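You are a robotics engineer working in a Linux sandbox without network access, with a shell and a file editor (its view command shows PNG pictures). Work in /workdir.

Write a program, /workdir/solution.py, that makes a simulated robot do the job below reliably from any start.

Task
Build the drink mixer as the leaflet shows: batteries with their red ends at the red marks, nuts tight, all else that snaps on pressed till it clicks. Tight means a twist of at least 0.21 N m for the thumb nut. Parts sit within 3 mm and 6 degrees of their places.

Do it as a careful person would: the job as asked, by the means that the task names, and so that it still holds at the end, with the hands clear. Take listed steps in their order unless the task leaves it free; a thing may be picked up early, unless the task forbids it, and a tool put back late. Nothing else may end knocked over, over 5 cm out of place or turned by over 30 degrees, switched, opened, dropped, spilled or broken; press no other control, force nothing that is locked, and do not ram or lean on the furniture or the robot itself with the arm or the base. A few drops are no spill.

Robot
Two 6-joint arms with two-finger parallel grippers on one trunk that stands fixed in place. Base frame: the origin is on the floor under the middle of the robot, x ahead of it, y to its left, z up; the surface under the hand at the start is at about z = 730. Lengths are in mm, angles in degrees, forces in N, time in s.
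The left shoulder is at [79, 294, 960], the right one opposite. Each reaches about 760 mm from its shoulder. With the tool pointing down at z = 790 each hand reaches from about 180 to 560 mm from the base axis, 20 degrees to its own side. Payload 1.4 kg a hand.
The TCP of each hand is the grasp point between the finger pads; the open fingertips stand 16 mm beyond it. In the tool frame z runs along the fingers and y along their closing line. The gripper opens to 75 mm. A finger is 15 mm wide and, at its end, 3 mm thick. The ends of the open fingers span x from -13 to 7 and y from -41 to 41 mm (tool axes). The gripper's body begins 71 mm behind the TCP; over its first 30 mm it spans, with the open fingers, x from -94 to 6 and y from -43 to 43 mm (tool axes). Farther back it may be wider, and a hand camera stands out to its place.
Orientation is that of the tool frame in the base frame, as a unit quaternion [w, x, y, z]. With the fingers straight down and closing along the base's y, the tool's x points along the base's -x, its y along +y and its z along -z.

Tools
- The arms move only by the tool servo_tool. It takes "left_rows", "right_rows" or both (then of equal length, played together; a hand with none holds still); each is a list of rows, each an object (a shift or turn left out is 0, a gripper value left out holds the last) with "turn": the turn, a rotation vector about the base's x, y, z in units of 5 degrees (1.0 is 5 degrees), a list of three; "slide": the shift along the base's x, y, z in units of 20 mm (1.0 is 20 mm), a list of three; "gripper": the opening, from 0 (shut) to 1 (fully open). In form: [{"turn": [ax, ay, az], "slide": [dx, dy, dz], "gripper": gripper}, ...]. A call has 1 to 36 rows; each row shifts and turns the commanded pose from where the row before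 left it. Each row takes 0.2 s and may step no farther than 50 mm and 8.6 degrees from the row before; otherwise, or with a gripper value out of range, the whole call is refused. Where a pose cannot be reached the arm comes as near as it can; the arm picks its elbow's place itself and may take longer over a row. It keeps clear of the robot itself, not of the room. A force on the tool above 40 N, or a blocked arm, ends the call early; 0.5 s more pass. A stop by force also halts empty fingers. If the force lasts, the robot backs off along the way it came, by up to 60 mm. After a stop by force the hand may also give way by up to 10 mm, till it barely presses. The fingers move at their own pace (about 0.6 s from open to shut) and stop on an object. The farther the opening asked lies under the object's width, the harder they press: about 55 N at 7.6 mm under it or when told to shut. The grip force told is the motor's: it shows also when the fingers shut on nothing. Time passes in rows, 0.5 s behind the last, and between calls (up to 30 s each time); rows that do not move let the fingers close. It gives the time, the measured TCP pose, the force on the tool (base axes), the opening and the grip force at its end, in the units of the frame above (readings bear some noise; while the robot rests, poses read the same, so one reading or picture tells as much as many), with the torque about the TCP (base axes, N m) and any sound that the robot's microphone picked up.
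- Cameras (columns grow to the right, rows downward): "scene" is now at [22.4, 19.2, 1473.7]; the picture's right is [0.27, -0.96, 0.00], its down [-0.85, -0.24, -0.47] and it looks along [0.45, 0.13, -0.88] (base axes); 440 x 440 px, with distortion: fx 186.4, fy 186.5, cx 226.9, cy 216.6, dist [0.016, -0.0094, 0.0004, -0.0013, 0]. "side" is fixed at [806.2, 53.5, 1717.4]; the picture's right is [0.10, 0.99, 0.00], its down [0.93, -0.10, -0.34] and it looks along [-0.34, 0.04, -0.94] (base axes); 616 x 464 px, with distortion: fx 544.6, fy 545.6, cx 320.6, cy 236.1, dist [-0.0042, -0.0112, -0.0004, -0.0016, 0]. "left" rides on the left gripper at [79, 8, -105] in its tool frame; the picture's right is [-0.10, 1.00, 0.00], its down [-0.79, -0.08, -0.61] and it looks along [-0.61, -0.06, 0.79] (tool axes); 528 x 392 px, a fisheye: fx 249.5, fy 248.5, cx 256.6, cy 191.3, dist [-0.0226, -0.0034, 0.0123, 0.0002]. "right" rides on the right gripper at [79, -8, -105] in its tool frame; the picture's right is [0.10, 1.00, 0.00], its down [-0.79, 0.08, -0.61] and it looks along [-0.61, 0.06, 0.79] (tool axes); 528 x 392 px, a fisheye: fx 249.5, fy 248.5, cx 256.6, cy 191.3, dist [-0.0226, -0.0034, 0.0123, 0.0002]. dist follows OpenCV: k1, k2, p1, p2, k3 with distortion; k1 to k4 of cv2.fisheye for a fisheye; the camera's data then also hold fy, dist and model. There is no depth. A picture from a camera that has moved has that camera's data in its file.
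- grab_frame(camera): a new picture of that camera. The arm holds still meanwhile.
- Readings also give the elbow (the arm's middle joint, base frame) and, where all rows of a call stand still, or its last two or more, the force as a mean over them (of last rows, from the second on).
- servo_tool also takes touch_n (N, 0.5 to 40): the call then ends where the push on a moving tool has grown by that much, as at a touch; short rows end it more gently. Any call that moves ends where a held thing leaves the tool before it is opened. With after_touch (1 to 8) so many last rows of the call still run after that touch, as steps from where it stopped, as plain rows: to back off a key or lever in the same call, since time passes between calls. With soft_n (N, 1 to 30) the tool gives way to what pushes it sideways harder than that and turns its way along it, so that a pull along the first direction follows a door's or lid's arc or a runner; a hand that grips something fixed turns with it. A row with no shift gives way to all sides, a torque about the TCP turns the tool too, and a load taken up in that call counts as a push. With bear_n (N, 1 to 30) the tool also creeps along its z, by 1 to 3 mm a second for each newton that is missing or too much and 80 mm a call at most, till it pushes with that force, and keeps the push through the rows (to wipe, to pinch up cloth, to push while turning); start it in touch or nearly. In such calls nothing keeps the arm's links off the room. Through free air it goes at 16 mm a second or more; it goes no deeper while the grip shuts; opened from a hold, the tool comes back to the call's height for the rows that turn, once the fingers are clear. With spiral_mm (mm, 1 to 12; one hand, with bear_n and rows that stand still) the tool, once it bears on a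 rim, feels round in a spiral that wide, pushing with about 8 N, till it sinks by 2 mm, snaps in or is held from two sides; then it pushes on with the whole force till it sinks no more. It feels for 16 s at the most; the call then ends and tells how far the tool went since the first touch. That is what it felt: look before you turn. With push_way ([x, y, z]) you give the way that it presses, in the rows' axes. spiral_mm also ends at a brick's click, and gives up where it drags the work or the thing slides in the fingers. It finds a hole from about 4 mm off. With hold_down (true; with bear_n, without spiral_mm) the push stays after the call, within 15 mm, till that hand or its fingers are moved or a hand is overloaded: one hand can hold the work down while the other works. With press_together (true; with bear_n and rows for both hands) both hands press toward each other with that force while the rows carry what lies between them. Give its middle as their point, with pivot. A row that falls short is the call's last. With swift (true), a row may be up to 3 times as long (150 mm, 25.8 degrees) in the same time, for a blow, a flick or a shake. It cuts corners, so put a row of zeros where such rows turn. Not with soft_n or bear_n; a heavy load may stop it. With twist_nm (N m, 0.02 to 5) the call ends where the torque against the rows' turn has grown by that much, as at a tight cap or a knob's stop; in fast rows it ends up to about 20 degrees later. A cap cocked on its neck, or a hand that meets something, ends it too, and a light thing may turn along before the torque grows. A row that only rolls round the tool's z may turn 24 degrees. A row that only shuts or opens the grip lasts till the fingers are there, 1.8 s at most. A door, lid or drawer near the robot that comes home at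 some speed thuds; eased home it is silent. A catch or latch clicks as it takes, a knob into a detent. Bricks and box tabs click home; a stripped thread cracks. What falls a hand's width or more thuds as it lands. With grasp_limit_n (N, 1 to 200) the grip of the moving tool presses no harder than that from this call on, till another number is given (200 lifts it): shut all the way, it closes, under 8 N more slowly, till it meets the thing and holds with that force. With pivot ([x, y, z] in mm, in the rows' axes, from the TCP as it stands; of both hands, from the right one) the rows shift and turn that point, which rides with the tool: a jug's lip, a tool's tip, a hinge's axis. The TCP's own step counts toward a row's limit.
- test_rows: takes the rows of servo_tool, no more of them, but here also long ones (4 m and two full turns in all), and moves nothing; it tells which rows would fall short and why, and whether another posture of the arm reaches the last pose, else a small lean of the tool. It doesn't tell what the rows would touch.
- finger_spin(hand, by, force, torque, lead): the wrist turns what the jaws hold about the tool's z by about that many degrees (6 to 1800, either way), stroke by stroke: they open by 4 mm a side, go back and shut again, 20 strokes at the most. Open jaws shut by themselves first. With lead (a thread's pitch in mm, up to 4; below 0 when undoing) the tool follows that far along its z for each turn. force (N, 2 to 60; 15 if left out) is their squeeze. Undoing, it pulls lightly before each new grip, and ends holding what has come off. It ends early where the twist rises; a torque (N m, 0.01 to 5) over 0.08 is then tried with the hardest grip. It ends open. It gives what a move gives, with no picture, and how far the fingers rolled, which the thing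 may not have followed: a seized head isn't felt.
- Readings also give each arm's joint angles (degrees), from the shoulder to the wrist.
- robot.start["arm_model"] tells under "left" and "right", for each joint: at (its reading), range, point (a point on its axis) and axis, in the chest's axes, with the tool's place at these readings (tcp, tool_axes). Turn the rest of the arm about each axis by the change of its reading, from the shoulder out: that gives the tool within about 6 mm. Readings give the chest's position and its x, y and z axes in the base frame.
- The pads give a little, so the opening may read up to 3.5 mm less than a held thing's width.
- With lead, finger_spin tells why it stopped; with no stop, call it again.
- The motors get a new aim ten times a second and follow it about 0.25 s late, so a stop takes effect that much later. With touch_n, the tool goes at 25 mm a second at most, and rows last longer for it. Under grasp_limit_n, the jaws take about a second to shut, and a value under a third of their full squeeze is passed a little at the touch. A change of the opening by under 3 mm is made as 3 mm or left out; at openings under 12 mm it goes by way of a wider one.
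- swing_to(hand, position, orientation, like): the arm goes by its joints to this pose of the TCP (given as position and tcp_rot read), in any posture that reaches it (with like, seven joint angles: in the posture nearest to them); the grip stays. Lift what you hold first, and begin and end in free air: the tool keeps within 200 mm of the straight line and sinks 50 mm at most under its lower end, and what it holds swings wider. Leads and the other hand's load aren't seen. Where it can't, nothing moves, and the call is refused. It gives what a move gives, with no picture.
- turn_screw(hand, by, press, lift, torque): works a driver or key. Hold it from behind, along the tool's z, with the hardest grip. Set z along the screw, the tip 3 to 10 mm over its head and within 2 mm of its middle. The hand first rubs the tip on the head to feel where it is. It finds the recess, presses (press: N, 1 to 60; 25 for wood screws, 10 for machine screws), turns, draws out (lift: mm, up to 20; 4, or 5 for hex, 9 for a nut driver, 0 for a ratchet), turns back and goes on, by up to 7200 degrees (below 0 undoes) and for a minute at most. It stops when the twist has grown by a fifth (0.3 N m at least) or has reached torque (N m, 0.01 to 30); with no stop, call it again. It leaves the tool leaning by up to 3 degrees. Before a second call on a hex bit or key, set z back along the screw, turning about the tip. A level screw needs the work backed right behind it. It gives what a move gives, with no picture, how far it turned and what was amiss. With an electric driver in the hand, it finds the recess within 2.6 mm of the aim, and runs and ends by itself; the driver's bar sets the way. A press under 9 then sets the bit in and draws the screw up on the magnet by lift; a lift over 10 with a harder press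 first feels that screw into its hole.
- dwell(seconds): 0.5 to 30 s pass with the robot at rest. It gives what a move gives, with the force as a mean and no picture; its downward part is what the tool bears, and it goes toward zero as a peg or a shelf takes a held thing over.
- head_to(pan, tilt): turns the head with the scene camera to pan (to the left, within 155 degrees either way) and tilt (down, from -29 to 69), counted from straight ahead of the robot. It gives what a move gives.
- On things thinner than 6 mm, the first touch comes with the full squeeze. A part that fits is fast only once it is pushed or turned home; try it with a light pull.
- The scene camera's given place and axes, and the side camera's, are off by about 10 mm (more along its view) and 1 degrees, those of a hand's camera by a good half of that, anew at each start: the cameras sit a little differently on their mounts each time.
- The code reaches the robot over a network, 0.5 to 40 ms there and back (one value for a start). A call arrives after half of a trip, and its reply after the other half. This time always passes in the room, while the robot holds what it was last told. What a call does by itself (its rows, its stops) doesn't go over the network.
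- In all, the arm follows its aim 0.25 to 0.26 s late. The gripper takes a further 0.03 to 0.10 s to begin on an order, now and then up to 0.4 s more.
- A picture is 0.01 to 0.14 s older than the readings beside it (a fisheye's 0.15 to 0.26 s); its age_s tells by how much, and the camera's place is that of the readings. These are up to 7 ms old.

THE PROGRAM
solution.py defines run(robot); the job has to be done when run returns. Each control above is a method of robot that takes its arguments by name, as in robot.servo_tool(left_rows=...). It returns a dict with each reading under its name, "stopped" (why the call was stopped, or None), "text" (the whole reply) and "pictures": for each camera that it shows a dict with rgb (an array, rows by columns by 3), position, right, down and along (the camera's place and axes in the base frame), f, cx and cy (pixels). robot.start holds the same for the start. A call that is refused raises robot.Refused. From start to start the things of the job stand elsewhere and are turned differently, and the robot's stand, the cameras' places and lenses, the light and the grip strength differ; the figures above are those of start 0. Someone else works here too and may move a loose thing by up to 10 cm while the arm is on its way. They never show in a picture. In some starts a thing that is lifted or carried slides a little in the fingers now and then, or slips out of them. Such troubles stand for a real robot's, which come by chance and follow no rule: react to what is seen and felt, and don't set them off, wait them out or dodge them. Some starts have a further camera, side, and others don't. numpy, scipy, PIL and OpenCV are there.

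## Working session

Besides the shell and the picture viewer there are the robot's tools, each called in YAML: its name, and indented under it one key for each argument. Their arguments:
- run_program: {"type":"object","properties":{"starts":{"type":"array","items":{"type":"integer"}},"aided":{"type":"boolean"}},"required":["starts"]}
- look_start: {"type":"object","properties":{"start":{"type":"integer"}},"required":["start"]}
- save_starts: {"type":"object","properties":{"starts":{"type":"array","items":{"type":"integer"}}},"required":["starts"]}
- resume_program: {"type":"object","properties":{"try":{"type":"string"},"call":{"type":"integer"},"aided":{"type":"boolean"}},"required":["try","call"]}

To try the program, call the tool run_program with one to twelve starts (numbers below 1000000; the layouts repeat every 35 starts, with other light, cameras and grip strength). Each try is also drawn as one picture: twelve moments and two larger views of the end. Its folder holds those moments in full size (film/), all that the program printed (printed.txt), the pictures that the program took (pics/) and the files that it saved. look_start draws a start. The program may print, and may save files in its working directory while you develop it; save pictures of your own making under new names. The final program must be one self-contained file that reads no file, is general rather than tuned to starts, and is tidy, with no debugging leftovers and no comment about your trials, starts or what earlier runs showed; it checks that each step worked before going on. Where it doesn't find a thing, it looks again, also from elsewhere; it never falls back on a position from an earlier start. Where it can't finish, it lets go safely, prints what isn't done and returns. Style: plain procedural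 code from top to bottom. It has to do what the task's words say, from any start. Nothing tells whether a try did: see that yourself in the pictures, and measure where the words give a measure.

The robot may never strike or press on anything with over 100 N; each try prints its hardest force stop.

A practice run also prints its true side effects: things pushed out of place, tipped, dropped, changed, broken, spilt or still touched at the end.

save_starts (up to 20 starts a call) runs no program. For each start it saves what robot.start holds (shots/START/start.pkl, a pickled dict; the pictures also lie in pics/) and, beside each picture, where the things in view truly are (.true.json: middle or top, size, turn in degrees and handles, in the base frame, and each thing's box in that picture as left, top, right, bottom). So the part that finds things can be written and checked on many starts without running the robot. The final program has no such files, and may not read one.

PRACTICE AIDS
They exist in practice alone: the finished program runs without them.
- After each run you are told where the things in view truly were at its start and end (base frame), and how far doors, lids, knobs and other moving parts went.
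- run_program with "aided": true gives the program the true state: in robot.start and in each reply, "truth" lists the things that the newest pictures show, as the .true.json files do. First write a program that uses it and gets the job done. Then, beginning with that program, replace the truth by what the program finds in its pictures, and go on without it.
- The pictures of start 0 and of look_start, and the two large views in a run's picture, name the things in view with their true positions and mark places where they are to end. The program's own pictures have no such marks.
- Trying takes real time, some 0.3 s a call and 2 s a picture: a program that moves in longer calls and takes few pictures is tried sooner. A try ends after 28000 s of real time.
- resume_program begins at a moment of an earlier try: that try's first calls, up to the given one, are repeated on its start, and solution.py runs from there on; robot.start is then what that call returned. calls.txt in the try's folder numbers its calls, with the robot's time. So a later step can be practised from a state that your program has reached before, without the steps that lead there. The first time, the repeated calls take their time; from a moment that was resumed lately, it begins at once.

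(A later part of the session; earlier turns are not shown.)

```bash
cd /workdir && cat src/80_planning* src/90_run*
```

```text
# ---------------------------------------------------------------- choosing what to do

COMFORT = 34
RAKE_POINTS = {"dish": (4, 12, 17), "bridge": (-4, 0), "battery": (-18, -13), "cover": (0, 3), "ring": (-6, 0), "nut": (-5, 0), "knob": (-5,), "cap": (-9,)}
NUISANCE = {"whisk": 40, "beaker": 25, "sleeve": 1000, "tray": 1000, "peg": 1000}


def movable():
    return [thing for thing in loose() if thing["kind"] != "sleeve"]


def suspects(place, things):
    """Groups of the things near a place that may be what hinders the hand, the smallest first."""
    near = sorted(things, key=lambda thing: norm(thing["T"][:2, 3] - place[:2]))
    return [[]] + [[thing] for thing in near[:6]] + [near[:count] for count in (2, 4, 8) if count <= len(near)]


def merit(kind, way, *eases):
    """A chain of moves is about as good as its tightest one; a hold that has failed counts less."""
    return min(eases) + 0.4 * np.mean(eases) - 7 * state.failed.count((kind, way))


def best_ways(ways, count):
    """The easiest few ways of each hand."""
    return [way for hand in SIDE for way in sorted((way for way in ways if way[0] == hand), key=ways.get, reverse=True)[:count]]


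def free_spots(thing, base, keep_free):
    """Poses on the bare table with room for this part, the roomy and near ones first; tall parts keep away from the base."""
    kind = thing["kind"]
    free = state.bare & (state.clutter <= TABLE) & ~keep_free
    for other in all_but(thing):
        free &= ~footprint(other, 0)
    distance = cv2.distanceTransform(free.astype(np.uint8), cv2.DIST_L2, 5) * CELL
    rests = [yawed(yaw) for yaw in (range(0, 180, 45) if kind in OBLONG else [0]) if kind != "battery"]
    rests += [yawed(yaw) @ RESTS[kind][-1] for yaw in range(0, 360, 45) if tilt_of(thing["T"]) > 45]
    spots = [shifted(rest, place) for place in lattice(range(230, 530, 35), range(-455, 456, 35), [TABLE]) for rest in rests]
    rooms = [distance[cells(apply(T, LOADS[kind]))].min() for T in spots]
    busy = apply(base, lattice((-86, -4, 104), [0], [0]))
    costs = [0.05 * norm(T[:3, 3] - thing["T"][:3, 3]) + 0.05 * norm(T[:2, 3] - [340, 0]) - min(space, 40)
             + 0.006 * MIDDLES[kind][2] * max(0, 210 - norm(busy - T[:3, 3]).min()) for T, space in zip(spots, rooms)]
    return [spots[k] for k in np.argsort(costs) if rooms[k] > 14]


def plan_move(thing, picks, base, keep_free):
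    """The best way to a spot from which the part can later go to its seat: merit, way, and the spot as it is put there."""
    kind, maps = thing["kind"], room(thing)
    later, at_seat = {}, room(the_base(), *movable(), thing, also=[{"kind": "base", "T": base}])
    for seat in free_seats(kind):
        for way, result in ways_to(kind, base @ seat, at_seat, seat=True).items():
            later[way] = max(result, later.get(way, result))
    best = (-99, None, None)
    for tried, T in enumerate(free_spots(thing, base, keep_free)):
        if best[0] > min(1.4 * best_ease(later), 1.4 * best_ease(picks) + 5, 45) - tried / 8:
            break
        puts = ways_to(kind, T, maps, best_ways(picks, 3))
        again = ways_to(kind, T, maps, best_ways(later, 4)) if puts else {}
        then = max((min(again[way][0], later[way][0]) for way in again), default=-20)
        if puts and not again and kind != "battery":
            then += best_ease(ways_to(kind, T, maps, [way for way in later if HOLDS[kind][way[1]]["tilt"] > 40])) / 2
        for way, (ease_there, turn) in puts.items():
            score = merit(kind, way, min(picks[way][0], ease_there) + 5, then)
            if score > best[0]:
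                best = (score, way, T @ yawed(turn))
    return best


def plan_rake(thing, maps):
    """The best way to draw a part toward the robot with the fingertips: its merit, the hand, the tool's pose and the pull.
    Round parts are pressed behind their middle, lest they tip; a battery is rolled a short way under a finger's flat side."""
    kind = thing["kind"]
    if kind not in RAKE_POINTS:
        return None
    middle, rolls = apply(thing["T"], MIDDLES[kind]), kind == "battery"
    hand = min(SIDE, key=lambda hand: reach(hand, middle))
    heading, top = bearing(hand, middle), apply(grounded(kind, thing["T"]), SKINS[kind])[:, 2].max()
    toward = -rot([0, 0, heading])[:, 0]
    pulls = [rot([0, 0, turn]) @ toward * length for length in ((40,) if rolls else (90, 60, 35)) for turn in (0, 30, -30, 60, -60)[:5 - 2 * rolls]]
    pulls = [pull for pull in pulls if all(maps[2][footprint(thing, 0, drawn(thing, pull * share))].max() < TABLE + 9 for share in (0.35, 0.7, 1))]
    gains = [np.clip(best_ease(ways_to(kind, drawn(thing, pull), maps)), 0, 30) + 0.1 * pull @ toward for pull in pulls]
    order, options = np.argsort(gains)[::-1], []
    for tilt, roll, turn in lattice((15, 35, 45, 52, 58, 63, 68)[3 * rolls:], (90, -90, 60, -60, 0)[:5 - 3 * rolls], (0, 12, -12)):
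        for rank, near in enumerate(RAKE_POINTS[kind]):
            point = np.r_[(middle + toward * near)[:2], top - (8 if rolls else 6 if kind in ("dish", "bridge") else 3)]
            T = fingertips_at(point, pointing(heading + turn, tilt, roll))
            there = ease(hand, T, 0, maps, 30)
            k = next((k for k in order if there >= 0 and min(ease(hand, shifted(T, pulls[k] * share), 0, maps, 30, True) for share in (0.5, 1)) >= 0), None)
            if k is not None:
                options.append((there + gains[k] - 3 * rank + 8 * (abs(roll) == 90 and kind != "bridge"), hand, T, pulls[k]))
    return max(options, key=lambda option: option[0], default=None)


def move_away(thing, base, keep_free, depth=0):
    """Puts a part where it is out of the way and handy; else draws it nearer, or first moves what hinders either."""
    kind, front = thing["kind"], shifted(thing["T"], [-100, 0, 0])
    groups = suspects(thing["T"][:3, 3] - [50, 0, 0], [other for other in movable() if other is not thing and depth < 2])
    for raking, least in ((False, 14), (True, 55), (False, 6), (True, 0), (False, 0)):
        for hindering in groups:
            maps = room(thing, *hindering)
            picks = {} if raking else ways_to(kind, thing["T"], maps)
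            drawing = raking and plan_rake(thing, maps)
            if (drawing[0] if drawing else best_ease(picks)) < least:
                continue
            if hindering:
                return move_away(hindering[0], base, keep_free | footprint(thing, 70) | footprint(thing, 70, front), depth + 1)
            if drawing:
                trace("RAKE", kind, thing["T"][:2, 3], drawing[1], "tilt %d" % tilt_of(drawing[2] @ pose(R=DOWN)), drawing[3], "ease %d" % drawing[0])  #D
                return rake(drawing[1], thing, *drawing[2:])
            return relocate(thing, picks, *plan_move(thing, picks, base, keep_free)[1:])
    raise Trouble(f"the {kind} cannot be reached")


def relocate(thing, picks, way, T):
    if way is None:
        raise Trouble(f"no room to put the {thing['kind']} down")
    trace("MOVE", thing["kind"], thing["T"][:2, 3], "to", T[:2, 3], way, "tilt", HOLDS[thing["kind"]][way[1]]["tilt"], "ease %d" % picks[way][0])  #D
    state.failed.append((thing["kind"], way))
    pick(way[0], thing, way[1], picks[way][1])
    set_down(way[0], T)
    state.failed.pop()
    thing["moves"] = thing.get("moves", 0) + 1


def strain(base):
    """How awkward it is to work on the base at this pose."""
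    near, far = np.sort([[reach(hand, place) for place in apply(base, lattice((-86, -4, 104), [0], [0]))] for hand in SIDE], 0)
    return 0.5 * (near - 470).clip(0).sum() + 0.12 * (far - 540).clip(0).sum()


def best_ease(ways):
    return max(ways.values(), default=[-50])[0]


def access(thing, maps):
    """How well the hands get at a part, from 0 to 60."""
    return 60 if best_ease(ways_to(thing["kind"], thing["T"], maps)) >= 14 else min(60, (plan_rake(thing, maps) or [0])[0])


def cramp(base, far):
    """How much the things that stay where they are hinder the work low on the base at this pose, and how much the mixer shields far parts."""
    there = [{"kind": "base", "T": base}]
    maps = room(the_base(), *movable(), also=there)
    cost = sum(2 * max(0, 26 - best_ease(ways_to(kind, base @ seat, maps, seat=True))) for kind in ("battery", "knob") for seat in LEAFLET[kind].seats)
    there += [{"kind": kind, "T": base @ LEAFLET[kind].seats[0]} for kind in ("bridge", "motor")]
    maps, covered = room(the_base(), *movable(), also=there), sweep(base)
    return cost + sum(2 * (unshielded - access(thing, maps)) for thing, unshielded in far if not lies_on(thing, covered))


def sweep(goal):
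    """The table that the base slides over on its way to this pose."""
    base = the_base()
    covered = footprint(base, 16, goal)
    for share in (0.2, 0.4, 0.6, 0.8):
        covered |= footprint(base, 8, between(base["T"], goal, share))
    return covered & ~footprint(base, 0)


def lies_on(thing, covered):
    return covered[cells(apply(thing["T"], LOADS[thing["kind"]]))].any()


def in_the_way(covered):
    return [thing for thing in state.things[1:] if lies_on(thing, covered)]


def drag_ways(goal, grips, maps):
    """Those of the grips that stay in reach and clear all the way to the goal."""
    for share in (1, 0.66, 0.33):
        there = ways_to("base", between(the_base()["T"], goal, share), maps, list(grips))
        grips = {way: min(grips[way], there[way]) for way in there}
    return grips


def plan_base():
    """Where the base is best worked on, if not where it stands."""
    base, maps = the_base(), room(the_base(), *movable())
    grips = ways_to("base", base["T"], room(*movable()))
    grips = {way: grips[way] for way in best_ways(grips, 8)}
    goals = [yawed(yaw_of(base["T"]) + turn, base["T"][:3, 3] + shift) for turn in (0, -12, 12, -24, 24, -40, 40, -60, 60)
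             for shift in lattice(range(0, -261, -20), range(-120, 121, 20), [0])]
    costs = [strain(T) + 25 + 0.05 * norm(gap(base["T"], T)[0]) + 0.4 * norm(gap(base["T"], T)[1]) for T in goals]
    far = [(thing, access(thing, maps)) for thing in movable() if min(reach(hand, thing["T"][:3, 3]) for hand in SIDE) > 580]
    least, best = strain(base["T"]) + cramp(base["T"], far), None
    for k in np.argsort(costs):
        if costs[k] >= least or not grips:
            break
        covered = sweep(goals[k])
        cost = costs[k] + sum(NUISANCE.get(thing["kind"], 15) for thing in in_the_way(covered))
        if cost < least and (covered & (state.clutter > TABLE + 40)).sum() < 40:
            cost += 3 * max(0, 26 - best_ease(drag_ways(goals[k], grips, maps)))
            cost += cramp(goals[k], far) if cost < least else 0
            if cost < least:
                least, best = cost, goals[k]
    trace("BASE", base["T"][:2, 3], "%.0f" % yaw_of(base["T"]), "strain %d" % strain(base["T"]), "cost %d" % least, best is not None and (best[:2, 3], int(yaw_of(best))))  #D
    return best


def place_base():
    """One move toward having the base where the hands reach all over it; what lies in its way is put aside first."""
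    base = the_base()
    if "goal" not in base:
        base["goal"] = plan_base()
    if base["goal"] is None or norm(np.concatenate(gap(base["T"], base["goal"]))) < 20:
        return True
    covered, box = sweep(base["goal"]), apply(between(base["T"], base["goal"], 0.5), [-86, 0, 0])
    if in_the_way(covered):
        move_away(min(in_the_way(covered), key=lambda thing: thing["T"][0, 3]), base["goal"], covered)
        return False
    for least in (18, 0):
        for hindering in suspects(box - [60, 0, 0], movable()):
            ways = drag_ways(base["goal"], ways_to("base", base["T"], room(*hindering)), room(base, *hindering))
            if best_ease(ways) >= least:
                if hindering:
                    move_away(hindering[0], base["goal"], covered | footprint(hindering[0], 70))
                else:
                    drag_base(*max(ways, key=lambda way: merit("base", way, ways[way][0])))
                return False
    return True


def clear_seats(kind):
    """Moves a loose part that keeps the hand from a seat. Tells whether there was one."""
    base = the_base()
    for seat in free_seats(kind):
        T = base["T"] @ seat
        now = best_ease(ways_to(kind, T, room(), seat=True))
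        for hindering in suspects(T[:3, 3], [thing for thing in movable() if thing.get("moves", 0) < 2])[1:] if now < 24 else []:
            if best_ease(ways_to(kind, T, room(*hindering), seat=True)) > now + 5:
                move_away(max(hindering, key=lambda thing: MIDDLES[thing["kind"]][2]), base["T"], footprint(base, 70))
                return True
    return False


def check_seated(kind):
    """Takes a close look at a part that was found lying in a seat. Tells whether there was one."""
    for thing, seat in itertools.product(loose(kind), free_seats(kind)):
        off = inv(the_base()["T"] @ seat) @ thing["T"]
        ways = norm(off[:3, 3]) < 10 and tilt_of(off) < 12 and not thing.get("checked") and ways_to(kind, thing["T"], room(thing), seat=True)
        if ways:
            hand, n = max(ways, key=ways.get)
            work_with(hand, HOLDS[kind][n]["width"] + LEAFLET[kind].spare)
            travel(hand, raised(thing["T"] @ yawed(ways[hand, n][1]) @ HOLDS[kind][n]["G"], 30))
            finish(hand, thing, seat, False)
            return True
    return False


def fit_next(kind):
    """One move toward having all parts of this kind on the base. Tells whether they all are."""
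    if not free_seats(kind):
        return True
    if not loose(kind):
        raise Trouble(f"no {kind} is to be seen")
    if check_seated(kind) or clear_seats(kind):
        return False
    base, nowhere, jobs, reachable = the_base()["T"], np.zeros(MAP_SIZE, bool), [], []
    for thing in loose(kind):
        maps = room(thing)
        picks = ways_to(kind, thing["T"], maps)
        reachable.append((best_ease(picks) - 10 * thing.get("moves", 0), thing))
        for seat in free_seats(kind):
            for way, (ease_there, turn) in ways_to(kind, base @ seat, maps, list(picks), True).items():
                jobs.append((merit(kind, way, picks[way][0], ease_there), thing, picks, way, seat, turn))
    score, thing, picks, way, seat, turn = max(jobs, key=lambda job: job[0], default=[-99] + [None] * 5)
    if thing is None or (best_ease(picks) < 14 and not thing.get("moves") and kind != "sleeve"):
        thing = thing or max(reachable, key=lambda pair: pair[0])[1]
        if thing.get("moves", 0) > 2:
            raise Trouble(f"the {kind} cannot be brought to its place")
        move_away(thing, base, nowhere)
        return False
    if score < COMFORT and thing.get("moves", 0) < 2:
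        better, *move = plan_move(thing, picks, base, nowhere)
        if better > score + (16 if kind in ("sleeve", "whisk") else 4) + 6 * thing.get("moves", 0):
            relocate(thing, picks, *move)
            return False
    trace("JOB", kind, thing["T"][:2, 3], seat[:2, 3], way, "tilt", HOLDS[kind][way[1]]["tilt"], picks[way][1], turn, "merit %d" % score)  #D
    state.failed.append((kind, way))
    pick(way[0], thing, way[1], picks[way][1])
    mount(way[0], thing, seat, turn)
    if "seat" in thing:
        state.failed.pop()
    return not free_seats(kind)


def fit_nuts():
    """One move toward having both nuts on and tight. Tells whether they are."""
    slack = [nut for nut in mounted("nut") if not nut.get("tight")]
    if slack:
        tighten(slack[0])
    else:
        fit_next("nut")
    return sum(bool(nut.get("tight")) for nut in mounted("nut")) == 2


def free_the_hands():
    """Puts down what is held, and takes the hand up."""
    hand, thing = state.hand, state.held
    if thing and (thing["kind"] == "base" or not is_holding(hand)):
        release(hand, 8)
    elif thing:
        back_out(hand)
        way = (hand, next(n for n, grip in enumerate(HOLDS[thing["kind"]]) if grip is thing["grip"]))
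        _, way, T = plan_move(thing, {way: (30, 0)}, the_base()["T"], np.zeros(MAP_SIZE, bool))
        if way is None:
            raise Trouble(f"no room to put the {thing['kind']} down")
        set_down(hand, T)
    for hand in SIDE:
        back_out(hand)


def persevere(step, *args):
    """Repeats a step till it is done; after any trouble the hands are freed and the table is looked over anew."""
    troubles, unsure = 0, not state.things
    for _ in range(40):
        try:
            if unsure:
                free_the_hands()
                take_stock(look_around())
                unsure = False
            checkpoint_now()  #D
            if step(*args):
                return True
        except (Trouble, state.robot.Refused) as trouble:
            print("Trouble:", trouble)
            trace_trouble(trouble)  #D
            troubles, unsure = troubles + 1, True
            if troubles > 12:
                break
    return False
def begin(robot):
    state.robot = robot
    note(robot.start)
    state.aim = dict(state.read)
    views = survey()
    state.clutter = robot_heights()
    try:
        take_stock(views)
    except Trouble as trouble:
        print("Trouble:", trouble)


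def build():
    steps = [("base", place_base)] + [(kind, fit_nuts) if kind == "nut" else (kind, fit_next, kind) for kind in LEAFLET]
    if state.things and mounted():  #D
        steps = steps[1:]  #D
    while steps and persevere(*steps[0][1:]):
        steps.pop(0)
    try:
        free_the_hands()
        for hand in (state.hand or "left", OTHER[state.hand or "left"]):
            park(hand)
    except (Trouble, state.robot.Refused) as trouble:
        print("Trouble:", trouble)
    print("Not done: " + ", ".join(step[0] for step in steps) if steps else "The mixer is built.")


def run(robot):
    begin(robot)
    build()
```

```bash
cd /workdir && cat src/10_geometry* src/20_shapes* src/45_robot*
```

```text
# ---------------------------------------------------------------- geometry

TABLE = 730.0
UP = np.array([0.0, 0.0, 1.0])
DOWN = np.diag([-1.0, 1.0, -1.0])
SIDE = {"left": 1, "right": -1}
OTHER = {"left": "right", "right": "left"}
JOINT_LOW = np.array([-148.0, -88, 22, -88, 2, -118])
JOINT_HIGH = np.array([173.0, 118, 175, 88, 178, 118])
UPPER_ARM, FOREARM = 264.0, np.hypot(245, 60)
STIFFNESS = np.array([80.0, 80, 80, 10, 10, 10])


def norm(v):
    return np.linalg.norm(v, axis=-1)


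def unit(v):
    return v / (norm(v)[..., None] + 1e-12)


def wrap(angle, period=360):
    return (angle + period / 2) % period - period / 2


def rot(vector):
    """The rotation matrix of a rotation vector in degrees."""
    return cv2.Rodrigues(np.radians(np.array(vector, float)))[0]


def rotvec(R):
    return np.degrees(cv2.Rodrigues(np.ascontiguousarray(R[:3, :3]))[0].ravel())


def pose(place=(0, 0, 0), R=np.eye(3)):
    T = np.eye(4)
    T[:3, :3], T[:3, 3] = R, place
    return T


def step_pose(six):
    return pose(six[:3], rot(six[3:]))


def yawed(yaw, place=(0, 0, 0)):
    return pose(place, rot([0, 0, yaw]))


def yaw_of(T):
    return np.degrees(np.arctan2(T[1, 0], T[0, 0]))


def tilt_of(T):
    return np.degrees(np.arccos(np.clip(T[2, 2], -1, 1)))


def inv(T):
    return pose(-T[:3, :3].T @ T[:3, 3], T[:3, :3].T)


def apply(T, points):
    return np.asarray(points) @ T[:3, :3].T + T[:3, 3]


def shifted(T, by):
    return pose(T[:3, 3] + by, T[:3, :3])


def raised(T, by):
    return shifted(T, UP * by)


def gap(A, B):
    """The shift and the turn, in base axes, that lead from pose A to pose B."""
    return B[:3, 3] - A[:3, 3], rotvec(B[:3, :3] @ A[:3, :3].T)


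def between(A, B, share):
    shift, turn = gap(A, B)
    return pose(A[:3, 3] + shift * share, rot(turn * share) @ A[:3, :3])


def pointing(heading, tilt, roll=0):
    """Tool axes: fingers down, tilted up toward the heading, then rolled about themselves."""
    return rot([0, 0, heading]) @ rot([0, -tilt, 0]) @ rot([0, 0, roll]) @ DOWN


def bearing(hand, place):
    """The heading from a hand's shoulder to a place."""
    return np.degrees(np.arctan2(place[1] - 300 * SIDE[hand], place[0] - 60))


def reach(hand, place):
    return np.hypot(place[1] - 300 * SIDE[hand], place[0] - 60)


def forward(hand, q):
    """The tool's pose at these joint angles, and each joint's place and axis."""
    s = SIDE[hand]
    T = pose([60, 300 * s, 960])
    links = ([0, 0, 0], [20, 0, 0], [0, 0, 264], [245, 0, 60], [0, 0, -74], [0, 0, 0])
    axes = np.array([[0, 0, -s], [0, 1, 0], [0, 1, 0], [0, 1, 0], [s, 0, 0], [0, 0, s]], float)
    places, directions = [], []
    for link, axis, angle in zip(links, axes, q - np.array([0, 0, 90, 90, 90, 0])):
        T = T @ pose(link, rot(axis * angle))
        places.append(T[:3, 3])
        directions.append(T[:3, :3] @ axis)
    return T @ pose([-44, 0, -166.3], DOWN), np.array(places), np.array(directions)


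def inverse(hand, T):
    """The joint angles for a tool pose; beyond its reach the arm comes out straight."""
    s = SIDE[hand]
    wrist = T[:3, 3] - T[:3, :3] @ [44, 0, 166.3] - [60, 300 * s, 960]
    heading = math.atan2(wrist[1], wrist[0])
    M = rot([0, 0, -math.degrees(heading)]) @ T[:3, :3] @ DOWN
    pitch, sway, roll = math.atan2(M[0, 2], M[2, 2]), math.asin(max(-1, min(1, -M[1, 2]))), math.atan2(M[1, 0], M[1, 1])
    out = math.hypot(wrist[0], wrist[1]) + 74 * math.sin(pitch) - 20
    up = wrist[2] + 74 * math.cos(pitch)
    bend = math.acos(max(-1, min(1, (out ** 2 + up ** 2 - UPPER_ARM ** 2 - FOREARM ** 2) / (2 * UPPER_ARM * FOREARM))))
    shoulder = math.atan2(out, up) - math.atan2(FOREARM * math.sin(bend), UPPER_ARM + FOREARM * math.cos(bend))
    elbow = bend + math.atan2(60, 245)
    return np.degrees([-s * heading, shoulder, elbow, pitch + math.pi - shoulder - elbow, math.pi / 2 + s * sway, s * roll])


def joint_room(q):
    return min((q - JOINT_LOW).min(), (JOINT_HIGH - q).min())


def project(view, points):
    """The pixels at which a hand camera sees these points."""
    p = (np.asarray(points) - view["T"][:3, 3]) @ view["T"][:3, :3]
    r = np.hypot(p[..., 0], p[..., 1]) + 1e-9
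    angle = np.arctan2(r, p[..., 2])
    a2, k = np.minimum(angle * angle, 2.0), view["dist"]
    scale = angle * (1 + a2 * (k[0] + a2 * (k[1] + a2 * (k[2] + a2 * k[3])))) / r
    return p[..., :2] * scale[..., None] * view["focal"] + view["centre"]


def lens_rays(view, pixels):
    """The directions, in the camera's axes, in which these pixels look."""
    p = (np.asarray(pixels, float) - view["centre"]) / view["focal"]
    r = norm(p) + 1e-9
    angle, k = r, view["dist"]
    for _ in range(6):
        a2 = angle * angle
        angle = r / (1 + a2 * (k[0] + a2 * (k[1] + a2 * (k[2] + a2 * k[3]))))
    return np.concatenate([p * (np.sin(angle) / r)[..., None], np.cos(angle)[..., None]], -1)


def sample(image, pixels):
    flat = np.asarray(pixels, np.float32).reshape(-1, 2)
    grid = np.resize(flat, (len(flat) // 1024 + 1, 1024, 2))
    values = cv2.remap(image, grid, None, cv2.INTER_LINEAR)
    return values.reshape(-1, *image.shape[2:])[:len(flat)].reshape(*pixels.shape[:-1], *image.shape[2:])
# ---------------------------------------------------------------- shapes
# A shape is a list of pieces: upright drums, which may taper and have a bore, and convex blocks.

def drum(low, high, radius, top=None, bore=0, at=(0, 0)):
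    return {"low": low, "high": high, "radius": radius, "top": top or radius, "bore": bore, "at": np.array([*at, 0.0])}


def hull(corners):
    corners = np.array(corners, float)
    return {"corners": corners, "planes": np.unique(ConvexHull(corners).equations.round(5), axis=0)}


def block(xs, ys, zs):
    return hull([(x, y, z) for x in xs for y in ys for z in zs])


def circle(radius, z, count):
    angles = 2 * np.pi * (np.arange(count) + 0.5) / count
    return np.c_[radius * np.cos(angles), radius * np.sin(angles), np.full(count, z)]


def line(start, end, spacing):
    """Points along a straight edge, clear of its ends, each with the edge's direction."""
    count = int(np.clip(norm(end - start) / spacing, 2, 24))
    return np.c_[start + np.outer((np.arange(count) + 0.7) / (count + 0.4), end - start), np.tile(unit(end - start), (count, 1))]


def edges(shape, eye):
    """Points and directions along the rims, flanks and edges that a shape may show to this eye."""
    found = []
    for piece in shape:
        if "planes" in piece:
            found += [line(piece["corners"][k], piece["corners"][k + bit], 4) for k in range(8) for bit in (1, 2, 4) if not k & bit]
            continue
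        for radius, z in ((piece["radius"], piece["low"]), (piece["top"], piece["high"]), (piece["bore"], piece["high"])):
            if radius > 3:
                rim = circle(radius, z, int(12 + radius * 1.3))
                found.append(np.c_[rim + piece["at"], unit(np.cross(UP, rim))])
        toward, slope = eye - piece["at"], (piece["top"] - piece["radius"]) / (piece["high"] - piece["low"])
        opening = (piece["radius"] + slope * (toward[2] - piece["low"])) / (norm(toward[:2]) + 1e-6)
        if abs(opening) < 0.9 and piece["high"] - piece["low"] > 3:
            for angle in math.atan2(toward[1], toward[0]) + np.array([-1, 1]) * math.acos(opening):
                out = np.array([math.cos(angle), math.sin(angle), 0])
                found.append(line(piece["at"] + out * piece["radius"] + UP * piece["low"],
                                  piece["at"] + out * piece["top"] + UP * piece["high"], 2.5))
    return np.vstack(found)


def hides(shape, points, eye, grown):
    """Which of these points the shape, grown by so much, hides from the eye."""
    hidden, way = np.zeros(len(points), bool), eye - points + 1e-7
    for piece in shape:
        if "planes" in piece:
            normals = piece["planes"][:, :3]
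            rate = way @ normals.T
            crossing = (grown - piece["planes"][:, 3] - points @ normals.T) / rate
            hidden |= np.where(rate < 0, crossing, 0).max(1).clip(0) < np.where(rate > 0, crossing, 1).min(1).clip(None, 1)
            continue
        p = points - piece["at"]
        first, last = np.sort((np.array([[piece["low"] - grown], [piece["high"] + grown]]) - p[:, 2]) / way[:, 2], 0).clip(0, 1)
        slope = (piece["top"] - piece["radius"]) / (piece["high"] - piece["low"])
        radius, rate = piece["radius"] + grown + slope * (p[:, 2] - piece["low"]), slope * way[:, 2]
        nearest = (radius * rate - (p[:, :2] * way[:, :2]).sum(1)) / np.maximum((way[:, :2] ** 2).sum(1) - rate ** 2, 1e-6)
        shares = np.array([first, last, nearest.clip(first, last)])
        off = norm(p[:, :2] + shares[..., None] * way[:, :2])
        hidden |= (first < last) & (off < radius + rate * shares).any(0) & (off.max(0) > piece["bore"] - grown)
    return hidden


def finger_tips(hand, width):
    """The ends of both fingers as a hand's camera sees them; one is thicker, mirrored between the hands."""
    tips = []
    for side, front, thick in ((SIDE[hand], 4, 6.2), (-SIDE[hand], 7, 4.2)):
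        tips.append(hull([(x, side * (width / 2 + outer * (thick - 0.18 * z)), z) for z, back in ((15.5, -6.5), (-10, -26.5))
                          for outer in (0, 1) for x in (back, front if outer else 6)]))
    return tips


def finger(side, width):
    sections = ((16, -7, 3.3), (0, -19, 5.5), (-22, -38, 11), (-58, -86, 25.5), (-71, -92, 25.5))
    return [hull([(x, side * (width / 2 + y), z) for z, back, thick in pair for x in (back, 7) for y in (0, thick)])
            for pair in zip(sections, sections[1:])]


PALM = [block((-94, 8), (-44, 44), (-101, -60)), drum(-200, -101, 31, at=(-44, 0))]
CAMERA = [hull(apply(pose([84, 0, -113], rot([0, -38, 0])), block((-13, 13), (-21, 21), (-14, 14))["corners"])),
          block((-15, 80), (-14, 14), (-125, -111))]
WRIST_MOTOR = [drum(30, 89, 33)]


def gripper(width):
    return finger(1, width) + finger(-1, width) + PALM


SLOTS = (42, 14, -14, -42)
PLATE = [block((-129.8, 129.8), (-71.6, 71.6), (3, 24))]
WALLS = [block(xs, ys, (24, 42)) for xs, ys in (((-115, -112.3), (-58, 58)), ((-59.7, -57), (-58, 58)),
                                                ((-115, -57), (-58, -55.3)), ((-115, -57), (55.3, 58)))]
MARKS = [block((-74, -62), (y - 6, y + 6), (24, 24.2)) for y in SLOTS]
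POSTS = [drum(24, 170, 3.8, at=(x, 0)) for x in (-4, 104)]
TRAY_RIBS = [block((x - 1.5, x + 1.5), (-21, 21), (4, 8)) for x in (-57, -39, -25, -7, 7, 25, 39, 57)]
SHAPES = {
    "base": PLATE + WALLS + MARKS + POSTS + [drum(24, 32.7, 2.9, at=(-26, -50)), drum(24, 28, 34.5, bore=32.7, at=(50, 0))],
    "tray": [block((-63, 63), (-30, 30), (0, 4.5))],
    "peg": [drum(0, 75, 4)],
    "battery": [drum(-24.8, 12.3, 6.85), drum(12.3, 22.9, 6.85), drum(22.9, 25, 2.6)],
    "knob": [drum(0, 11, 10.4), drum(11, 16.6, 10.4, 8.6)],
    "cover": [block((-32.2, 32.2), (-61, 61), (0, 6.8)), block((-5.6, 5.6), (-21.2, 21.2), (6.8, 19.3))],
    "dish": [drum(0.8, 11.5, 30.3, bore=27.5)],
    "beaker": [drum(1, 90, 25.3, 29.3), drum(89.9, 90, 27.7)],
    "sleeve": [drum(0.5, 113, 8.7, bore=4.3)],
    "bridge": [block((-67.7, 67.7), (-21.8, 21.8), (0, 12.3)), drum(12.2, 12.3, 12.5),
               drum(12.2, 12.3, 4.6, at=(-54, 0)), drum(12.2, 12.3, 4.6, at=(54, 0))],
    "ring": [drum(0.3, 8.3, 10.7, bore=4.4)],
    "nut": [drum(0.8, 13.5, 13.6, bore=4)],
    "whisk": [drum(1, 6.5, 10.5), drum(6.5, 90.7, 2), drum(90.7, 100.2, 11.4), drum(100.2, 110.6, 14.9)],
    "motor": [drum(0, 40.2, 19.8)],
    "cap": [drum(0, 28, 24.2), drum(28, 36.2, 24.2, 21)],
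}


def surface(shape, spacing):
    """Points all over a shape's skin."""
    points = []
    for piece in shape:
        if "planes" in piece:
            for a, b, c in piece["corners"][ConvexHull(piece["corners"]).simplices]:
                count = math.ceil(max(norm(b - a), norm(c - a), norm(c - b)) / spacing)
                i, j = np.triu_indices(count + 1)
                points.append(a + (np.outer(i, b - a) + np.outer(count - j, c - a)) / count)
            continue
        outline = np.array([(0, piece["low"]), (piece["radius"], piece["low"]), (piece["top"], piece["high"]), (0, piece["high"])])
        for start, end in zip(outline, outline[1:]):
            for radius, z in np.linspace(start, end, math.ceil(norm(end - start) / spacing) + 1):
                points.append(circle(radius, z, math.ceil(6.3 * radius / spacing) + 1) + piece["at"])
    points = np.vstack(points)
    return points[np.unique(np.round(points / (0.7 * spacing)), axis=0, return_index=True)[1]]


SKINS = {kind: surface(shape + TRAY_RIBS * (kind == "tray"), 1.5) for kind, shape in SHAPES.items()}
MIDDLES = {kind: UP * (12 if kind == "base" else (skin[:, 2].min() + skin[:, 2].max()) / 2) for kind, skin in SKINS.items()}
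# ---------------------------------------------------------------- the robot

state = SimpleNamespace(robot=None, reply=None, read={}, aim={}, width={}, play={"left": 0.0, "right": 0.0},
                        errors={"left": np.zeros(24), "right": np.zeros(24)}, mount={}, given_mount={}, wood={},
                        foot={}, offsets={}, clear={}, way_out={"left": 0, "right": 0}, snaps=0,
                        things=[], clutter=None, bare=None, hand=None, held=None, failed=[], handled=set())


class Trouble(Exception):
    """A step did not go as it should."""


def note(reply):
    for hand in SIDE:
        w, x, y, z = reply[hand + "_tcp_rot"]
        T = pose(reply[hand + "_position"], Rotation.from_quat([x, y, z, w]).as_matrix())
        swing = inverse(hand, T)[0] - inverse(hand, state.read.get(hand, T))[0]
        state.play[hand] = np.clip(state.play[hand] + swing / 0.15, -1, 1)
        state.read[hand], state.width[hand] = T, reply[hand + "_gripper_width"]
    state.reply = reply
    listen(reply)
    return reply


def listen(reply):
    state.snaps += sum("heard" in line and ("snap" in line or "click" in line) for line in reply["text"].splitlines())


def tool(hand):
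    """Where the hand's TCP truly is."""
    return true_flange(hand, state.read[hand], state.errors[hand], state.play[hand])


def as_read(hand, T):
    return read_flange(hand, T, state.errors[hand], state.play[hand])


def row(shift=(0, 0, 0), turn=(0, 0, 0)):
    return {"slide": [float(v) / 20 for v in shift], "turn": [float(v) / 5 for v in turn]}


def rows_along(start, path, pace):
    """Rows that lead through these poses, at most pace mm each."""
    rows = []
    for goal in path:
        shift, turn = gap(start, goal)
        count = math.ceil(max(norm(shift) / pace, norm(turn) / 8, 1e-6))
        rows += [row(shift / count, turn / count)] * count
        start = goal
    return rows


def servo(hand, rows, **options):
    """Plays rows and keeps track of the commanded pose. Tells whether they ran to their end."""
    for first in range(0, len(rows), 36):
        reply = note(state.robot.servo_tool(**{hand + "_rows": rows[first:first + 36]}, **options))
        if reply["stopped"] or "out of reach" in reply["text"]:
            state.aim[hand] = state.read[hand]
            if state.held and "left the tool" in reply["text"]:
                raise Trouble(f"the {state.held['kind']} slipped out of the fingers")
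            return False
        for step in rows[first:first + 36]:
            aim = state.aim.get(hand, state.read[hand])
            state.aim[hand] = pose(aim[:3, 3] + 20 * np.array(step.get("slide", 0)), rot(5 * np.array(step.get("turn", [0, 0, 0]))) @ aim[:3, :3])
    return True


def steer(hand, path, pace=5, **options):
    """Commands the hand along these poses, whatever holds it back."""
    return servo(hand, rows_along(state.aim[hand], [as_read(hand, T) for T in path], pace) + [{}], **options)


def follow(hand, path, pace=35, **options):
    """Moves a free hand from where it is along these poses."""
    state.aim[hand] = state.read[hand]
    return steer(hand, path, pace, **options)


def nudge(hand, T, share):
    """Moves the joints gently a share of the way to this pose; a nearly straight elbow, which would swing far, is spared."""
    q = inverse(hand, state.read[hand])
    start, places, axes = forward(hand, q)
    slopes = np.r_[np.radians(np.cross(axes, start[:3, 3] - places)).T, 3 * axes.T]
    shift, turn = gap(start, as_read(hand, T))
    change = share * np.linalg.solve(slopes.T @ slopes + 0.3 * np.eye(6), slopes.T @ np.r_[shift, 3 * turn])
    path = [forward(hand, on_the_way)[0] for on_the_way in np.linspace(q, q + change, math.ceil(np.abs(change).max() / 1.3) + 1)[1:]]
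    return servo(hand, rows_along(start, path, 10) + [{}])


def settle(hand, T, within=0.8):
    """Nudges the hand, which trails its command, until it stands at this pose."""
    state.aim[hand] = state.read[hand]
    for tried in range(11):
        shift, turn = gap(tool(hand), T)
        if max(norm(shift), norm(turn)) < within * (1 + max(tried - 3, 0) / 4) or not nudge(hand, T, 1 if norm(shift) > 3 else 0.8):
            break
        if norm(gap(state.read[hand], state.aim[hand])[0]) > 25:
            relax(hand)
            break
    state.aim[hand] = state.read[hand]
    if norm(gap(tool(hand), T)[0]) > 5 + within:
        trace("  held back", *gap(tool(hand), T), state.reply[hand + "_wrist_force"])  #D
        raise Trouble("the hand is held back")


def jaws(hand, width, **options):
    return servo(hand, [{"gripper": float(np.clip(width / 75, 0, 1))}, {}], **options)


def raw_picture(hand):
    reply = state.robot.grab_frame(camera=hand)
    listen(reply)
    shot = reply["pictures"][hand]
    axes = Rotation.from_matrix(np.array([shot["right"], shot["down"], shot["along"]]).T).as_matrix()
    return {"hand": hand, "rgb": shot["rgb"], "focal": np.array([shot["f"], shot["fy"]]), "centre": np.array([shot["cx"], shot["cy"]]),
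            "dist": shot["dist"], "T": pose(shot["position"], axes), "read": state.read[hand], "play": state.play[hand]}


@functools.cache
def lens_field(height, width):
    field = np.zeros((height, width), np.float32)
    field[3:-3, 3:-3] = np.hypot(*np.ogrid[3 - height // 2:height // 2 - 3, 3 - width // 2:width // 2 - 3]) < 250
    return field


def develop(view, hands):
    """Adds the colours, as shares of the table's, and what hides the view."""
    view["colour"] = view["rgb"].astype(np.float32) / state.wood[view["hand"]]
    view["field"], view["hands"] = lens_field(*view["rgb"].shape[:2]), hands
    return view


def picture(hand):
    view = raw_picture(hand)
    view["tool"] = true_flange(hand, view["T"] @ inv(state.given_mount[hand]), state.errors[hand], view["play"])
    view["T"], view["clear"] = view["tool"] @ state.mount[hand], True
    return develop(view, [(gripper(state.width[hand]), view["tool"]), (gripper(state.width[OTHER[hand]]), tool(OTHER[hand]))])


def press(hand, newtons, at):
    """Bears straight down through this point: each soft joint is asked for the torque that takes."""
    q = inverse(hand, state.read[hand])
    T, places, axes = forward(hand, q)
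    torques = np.cross(axes, T[:3, 3] + at - tool(hand)[:3, 3] - places)[:, 2] * newtons / 1000
    return servo(hand, rows_along(state.aim[hand], [forward(hand, q - np.degrees(torques / STIFFNESS))[0]], 10) + [{}] * 2)


def relax(hand):
    """Takes the command back to where the hand stands, for as long as that eases it and does not just move it."""
    before = np.inf
    for _ in range(4):
        lead = norm(gap(state.aim[hand], state.read[hand])[0])
        if not 1.5 < lead < 0.7 * before:
            break
        servo(hand, rows_along(state.aim[hand], [state.read[hand]], 15) + [{}])
        before = lead
    state.aim[hand] = state.read[hand]


def lower(hand, T, most=9.0):
    """Lets the hand straight down to this pose, steering it on the way, till it is there or bears on something.
    Gives how far above the pose it stays."""
    sunk = 0
    for _ in range(60):
        shift, turn = gap(tool(hand), T)
        lead, twist = gap(state.read[hand], state.aim[hand])
        if shift[2] > -0.7 or lead[2] < -most - 8 * (sunk > 1):
            break
        aside = 0.7 * shift[:2] - 0.5 * lead[:2] * (norm(lead[:2]) > 6)
        down = np.clip(-shift[2] / 2 - 4, 2.5, 22) if lead[2] > -6 else 2.5
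        if not servo(hand, rows_along(pose(), [pose([*aside, -down], rot(0.5 * turn * (norm(twist) < 4)))], 6) + [{}]):
            break
        sunk = gap(tool(hand), T)[0][2] - shift[2]
    return -gap(tool(hand), T)[0][2]
```

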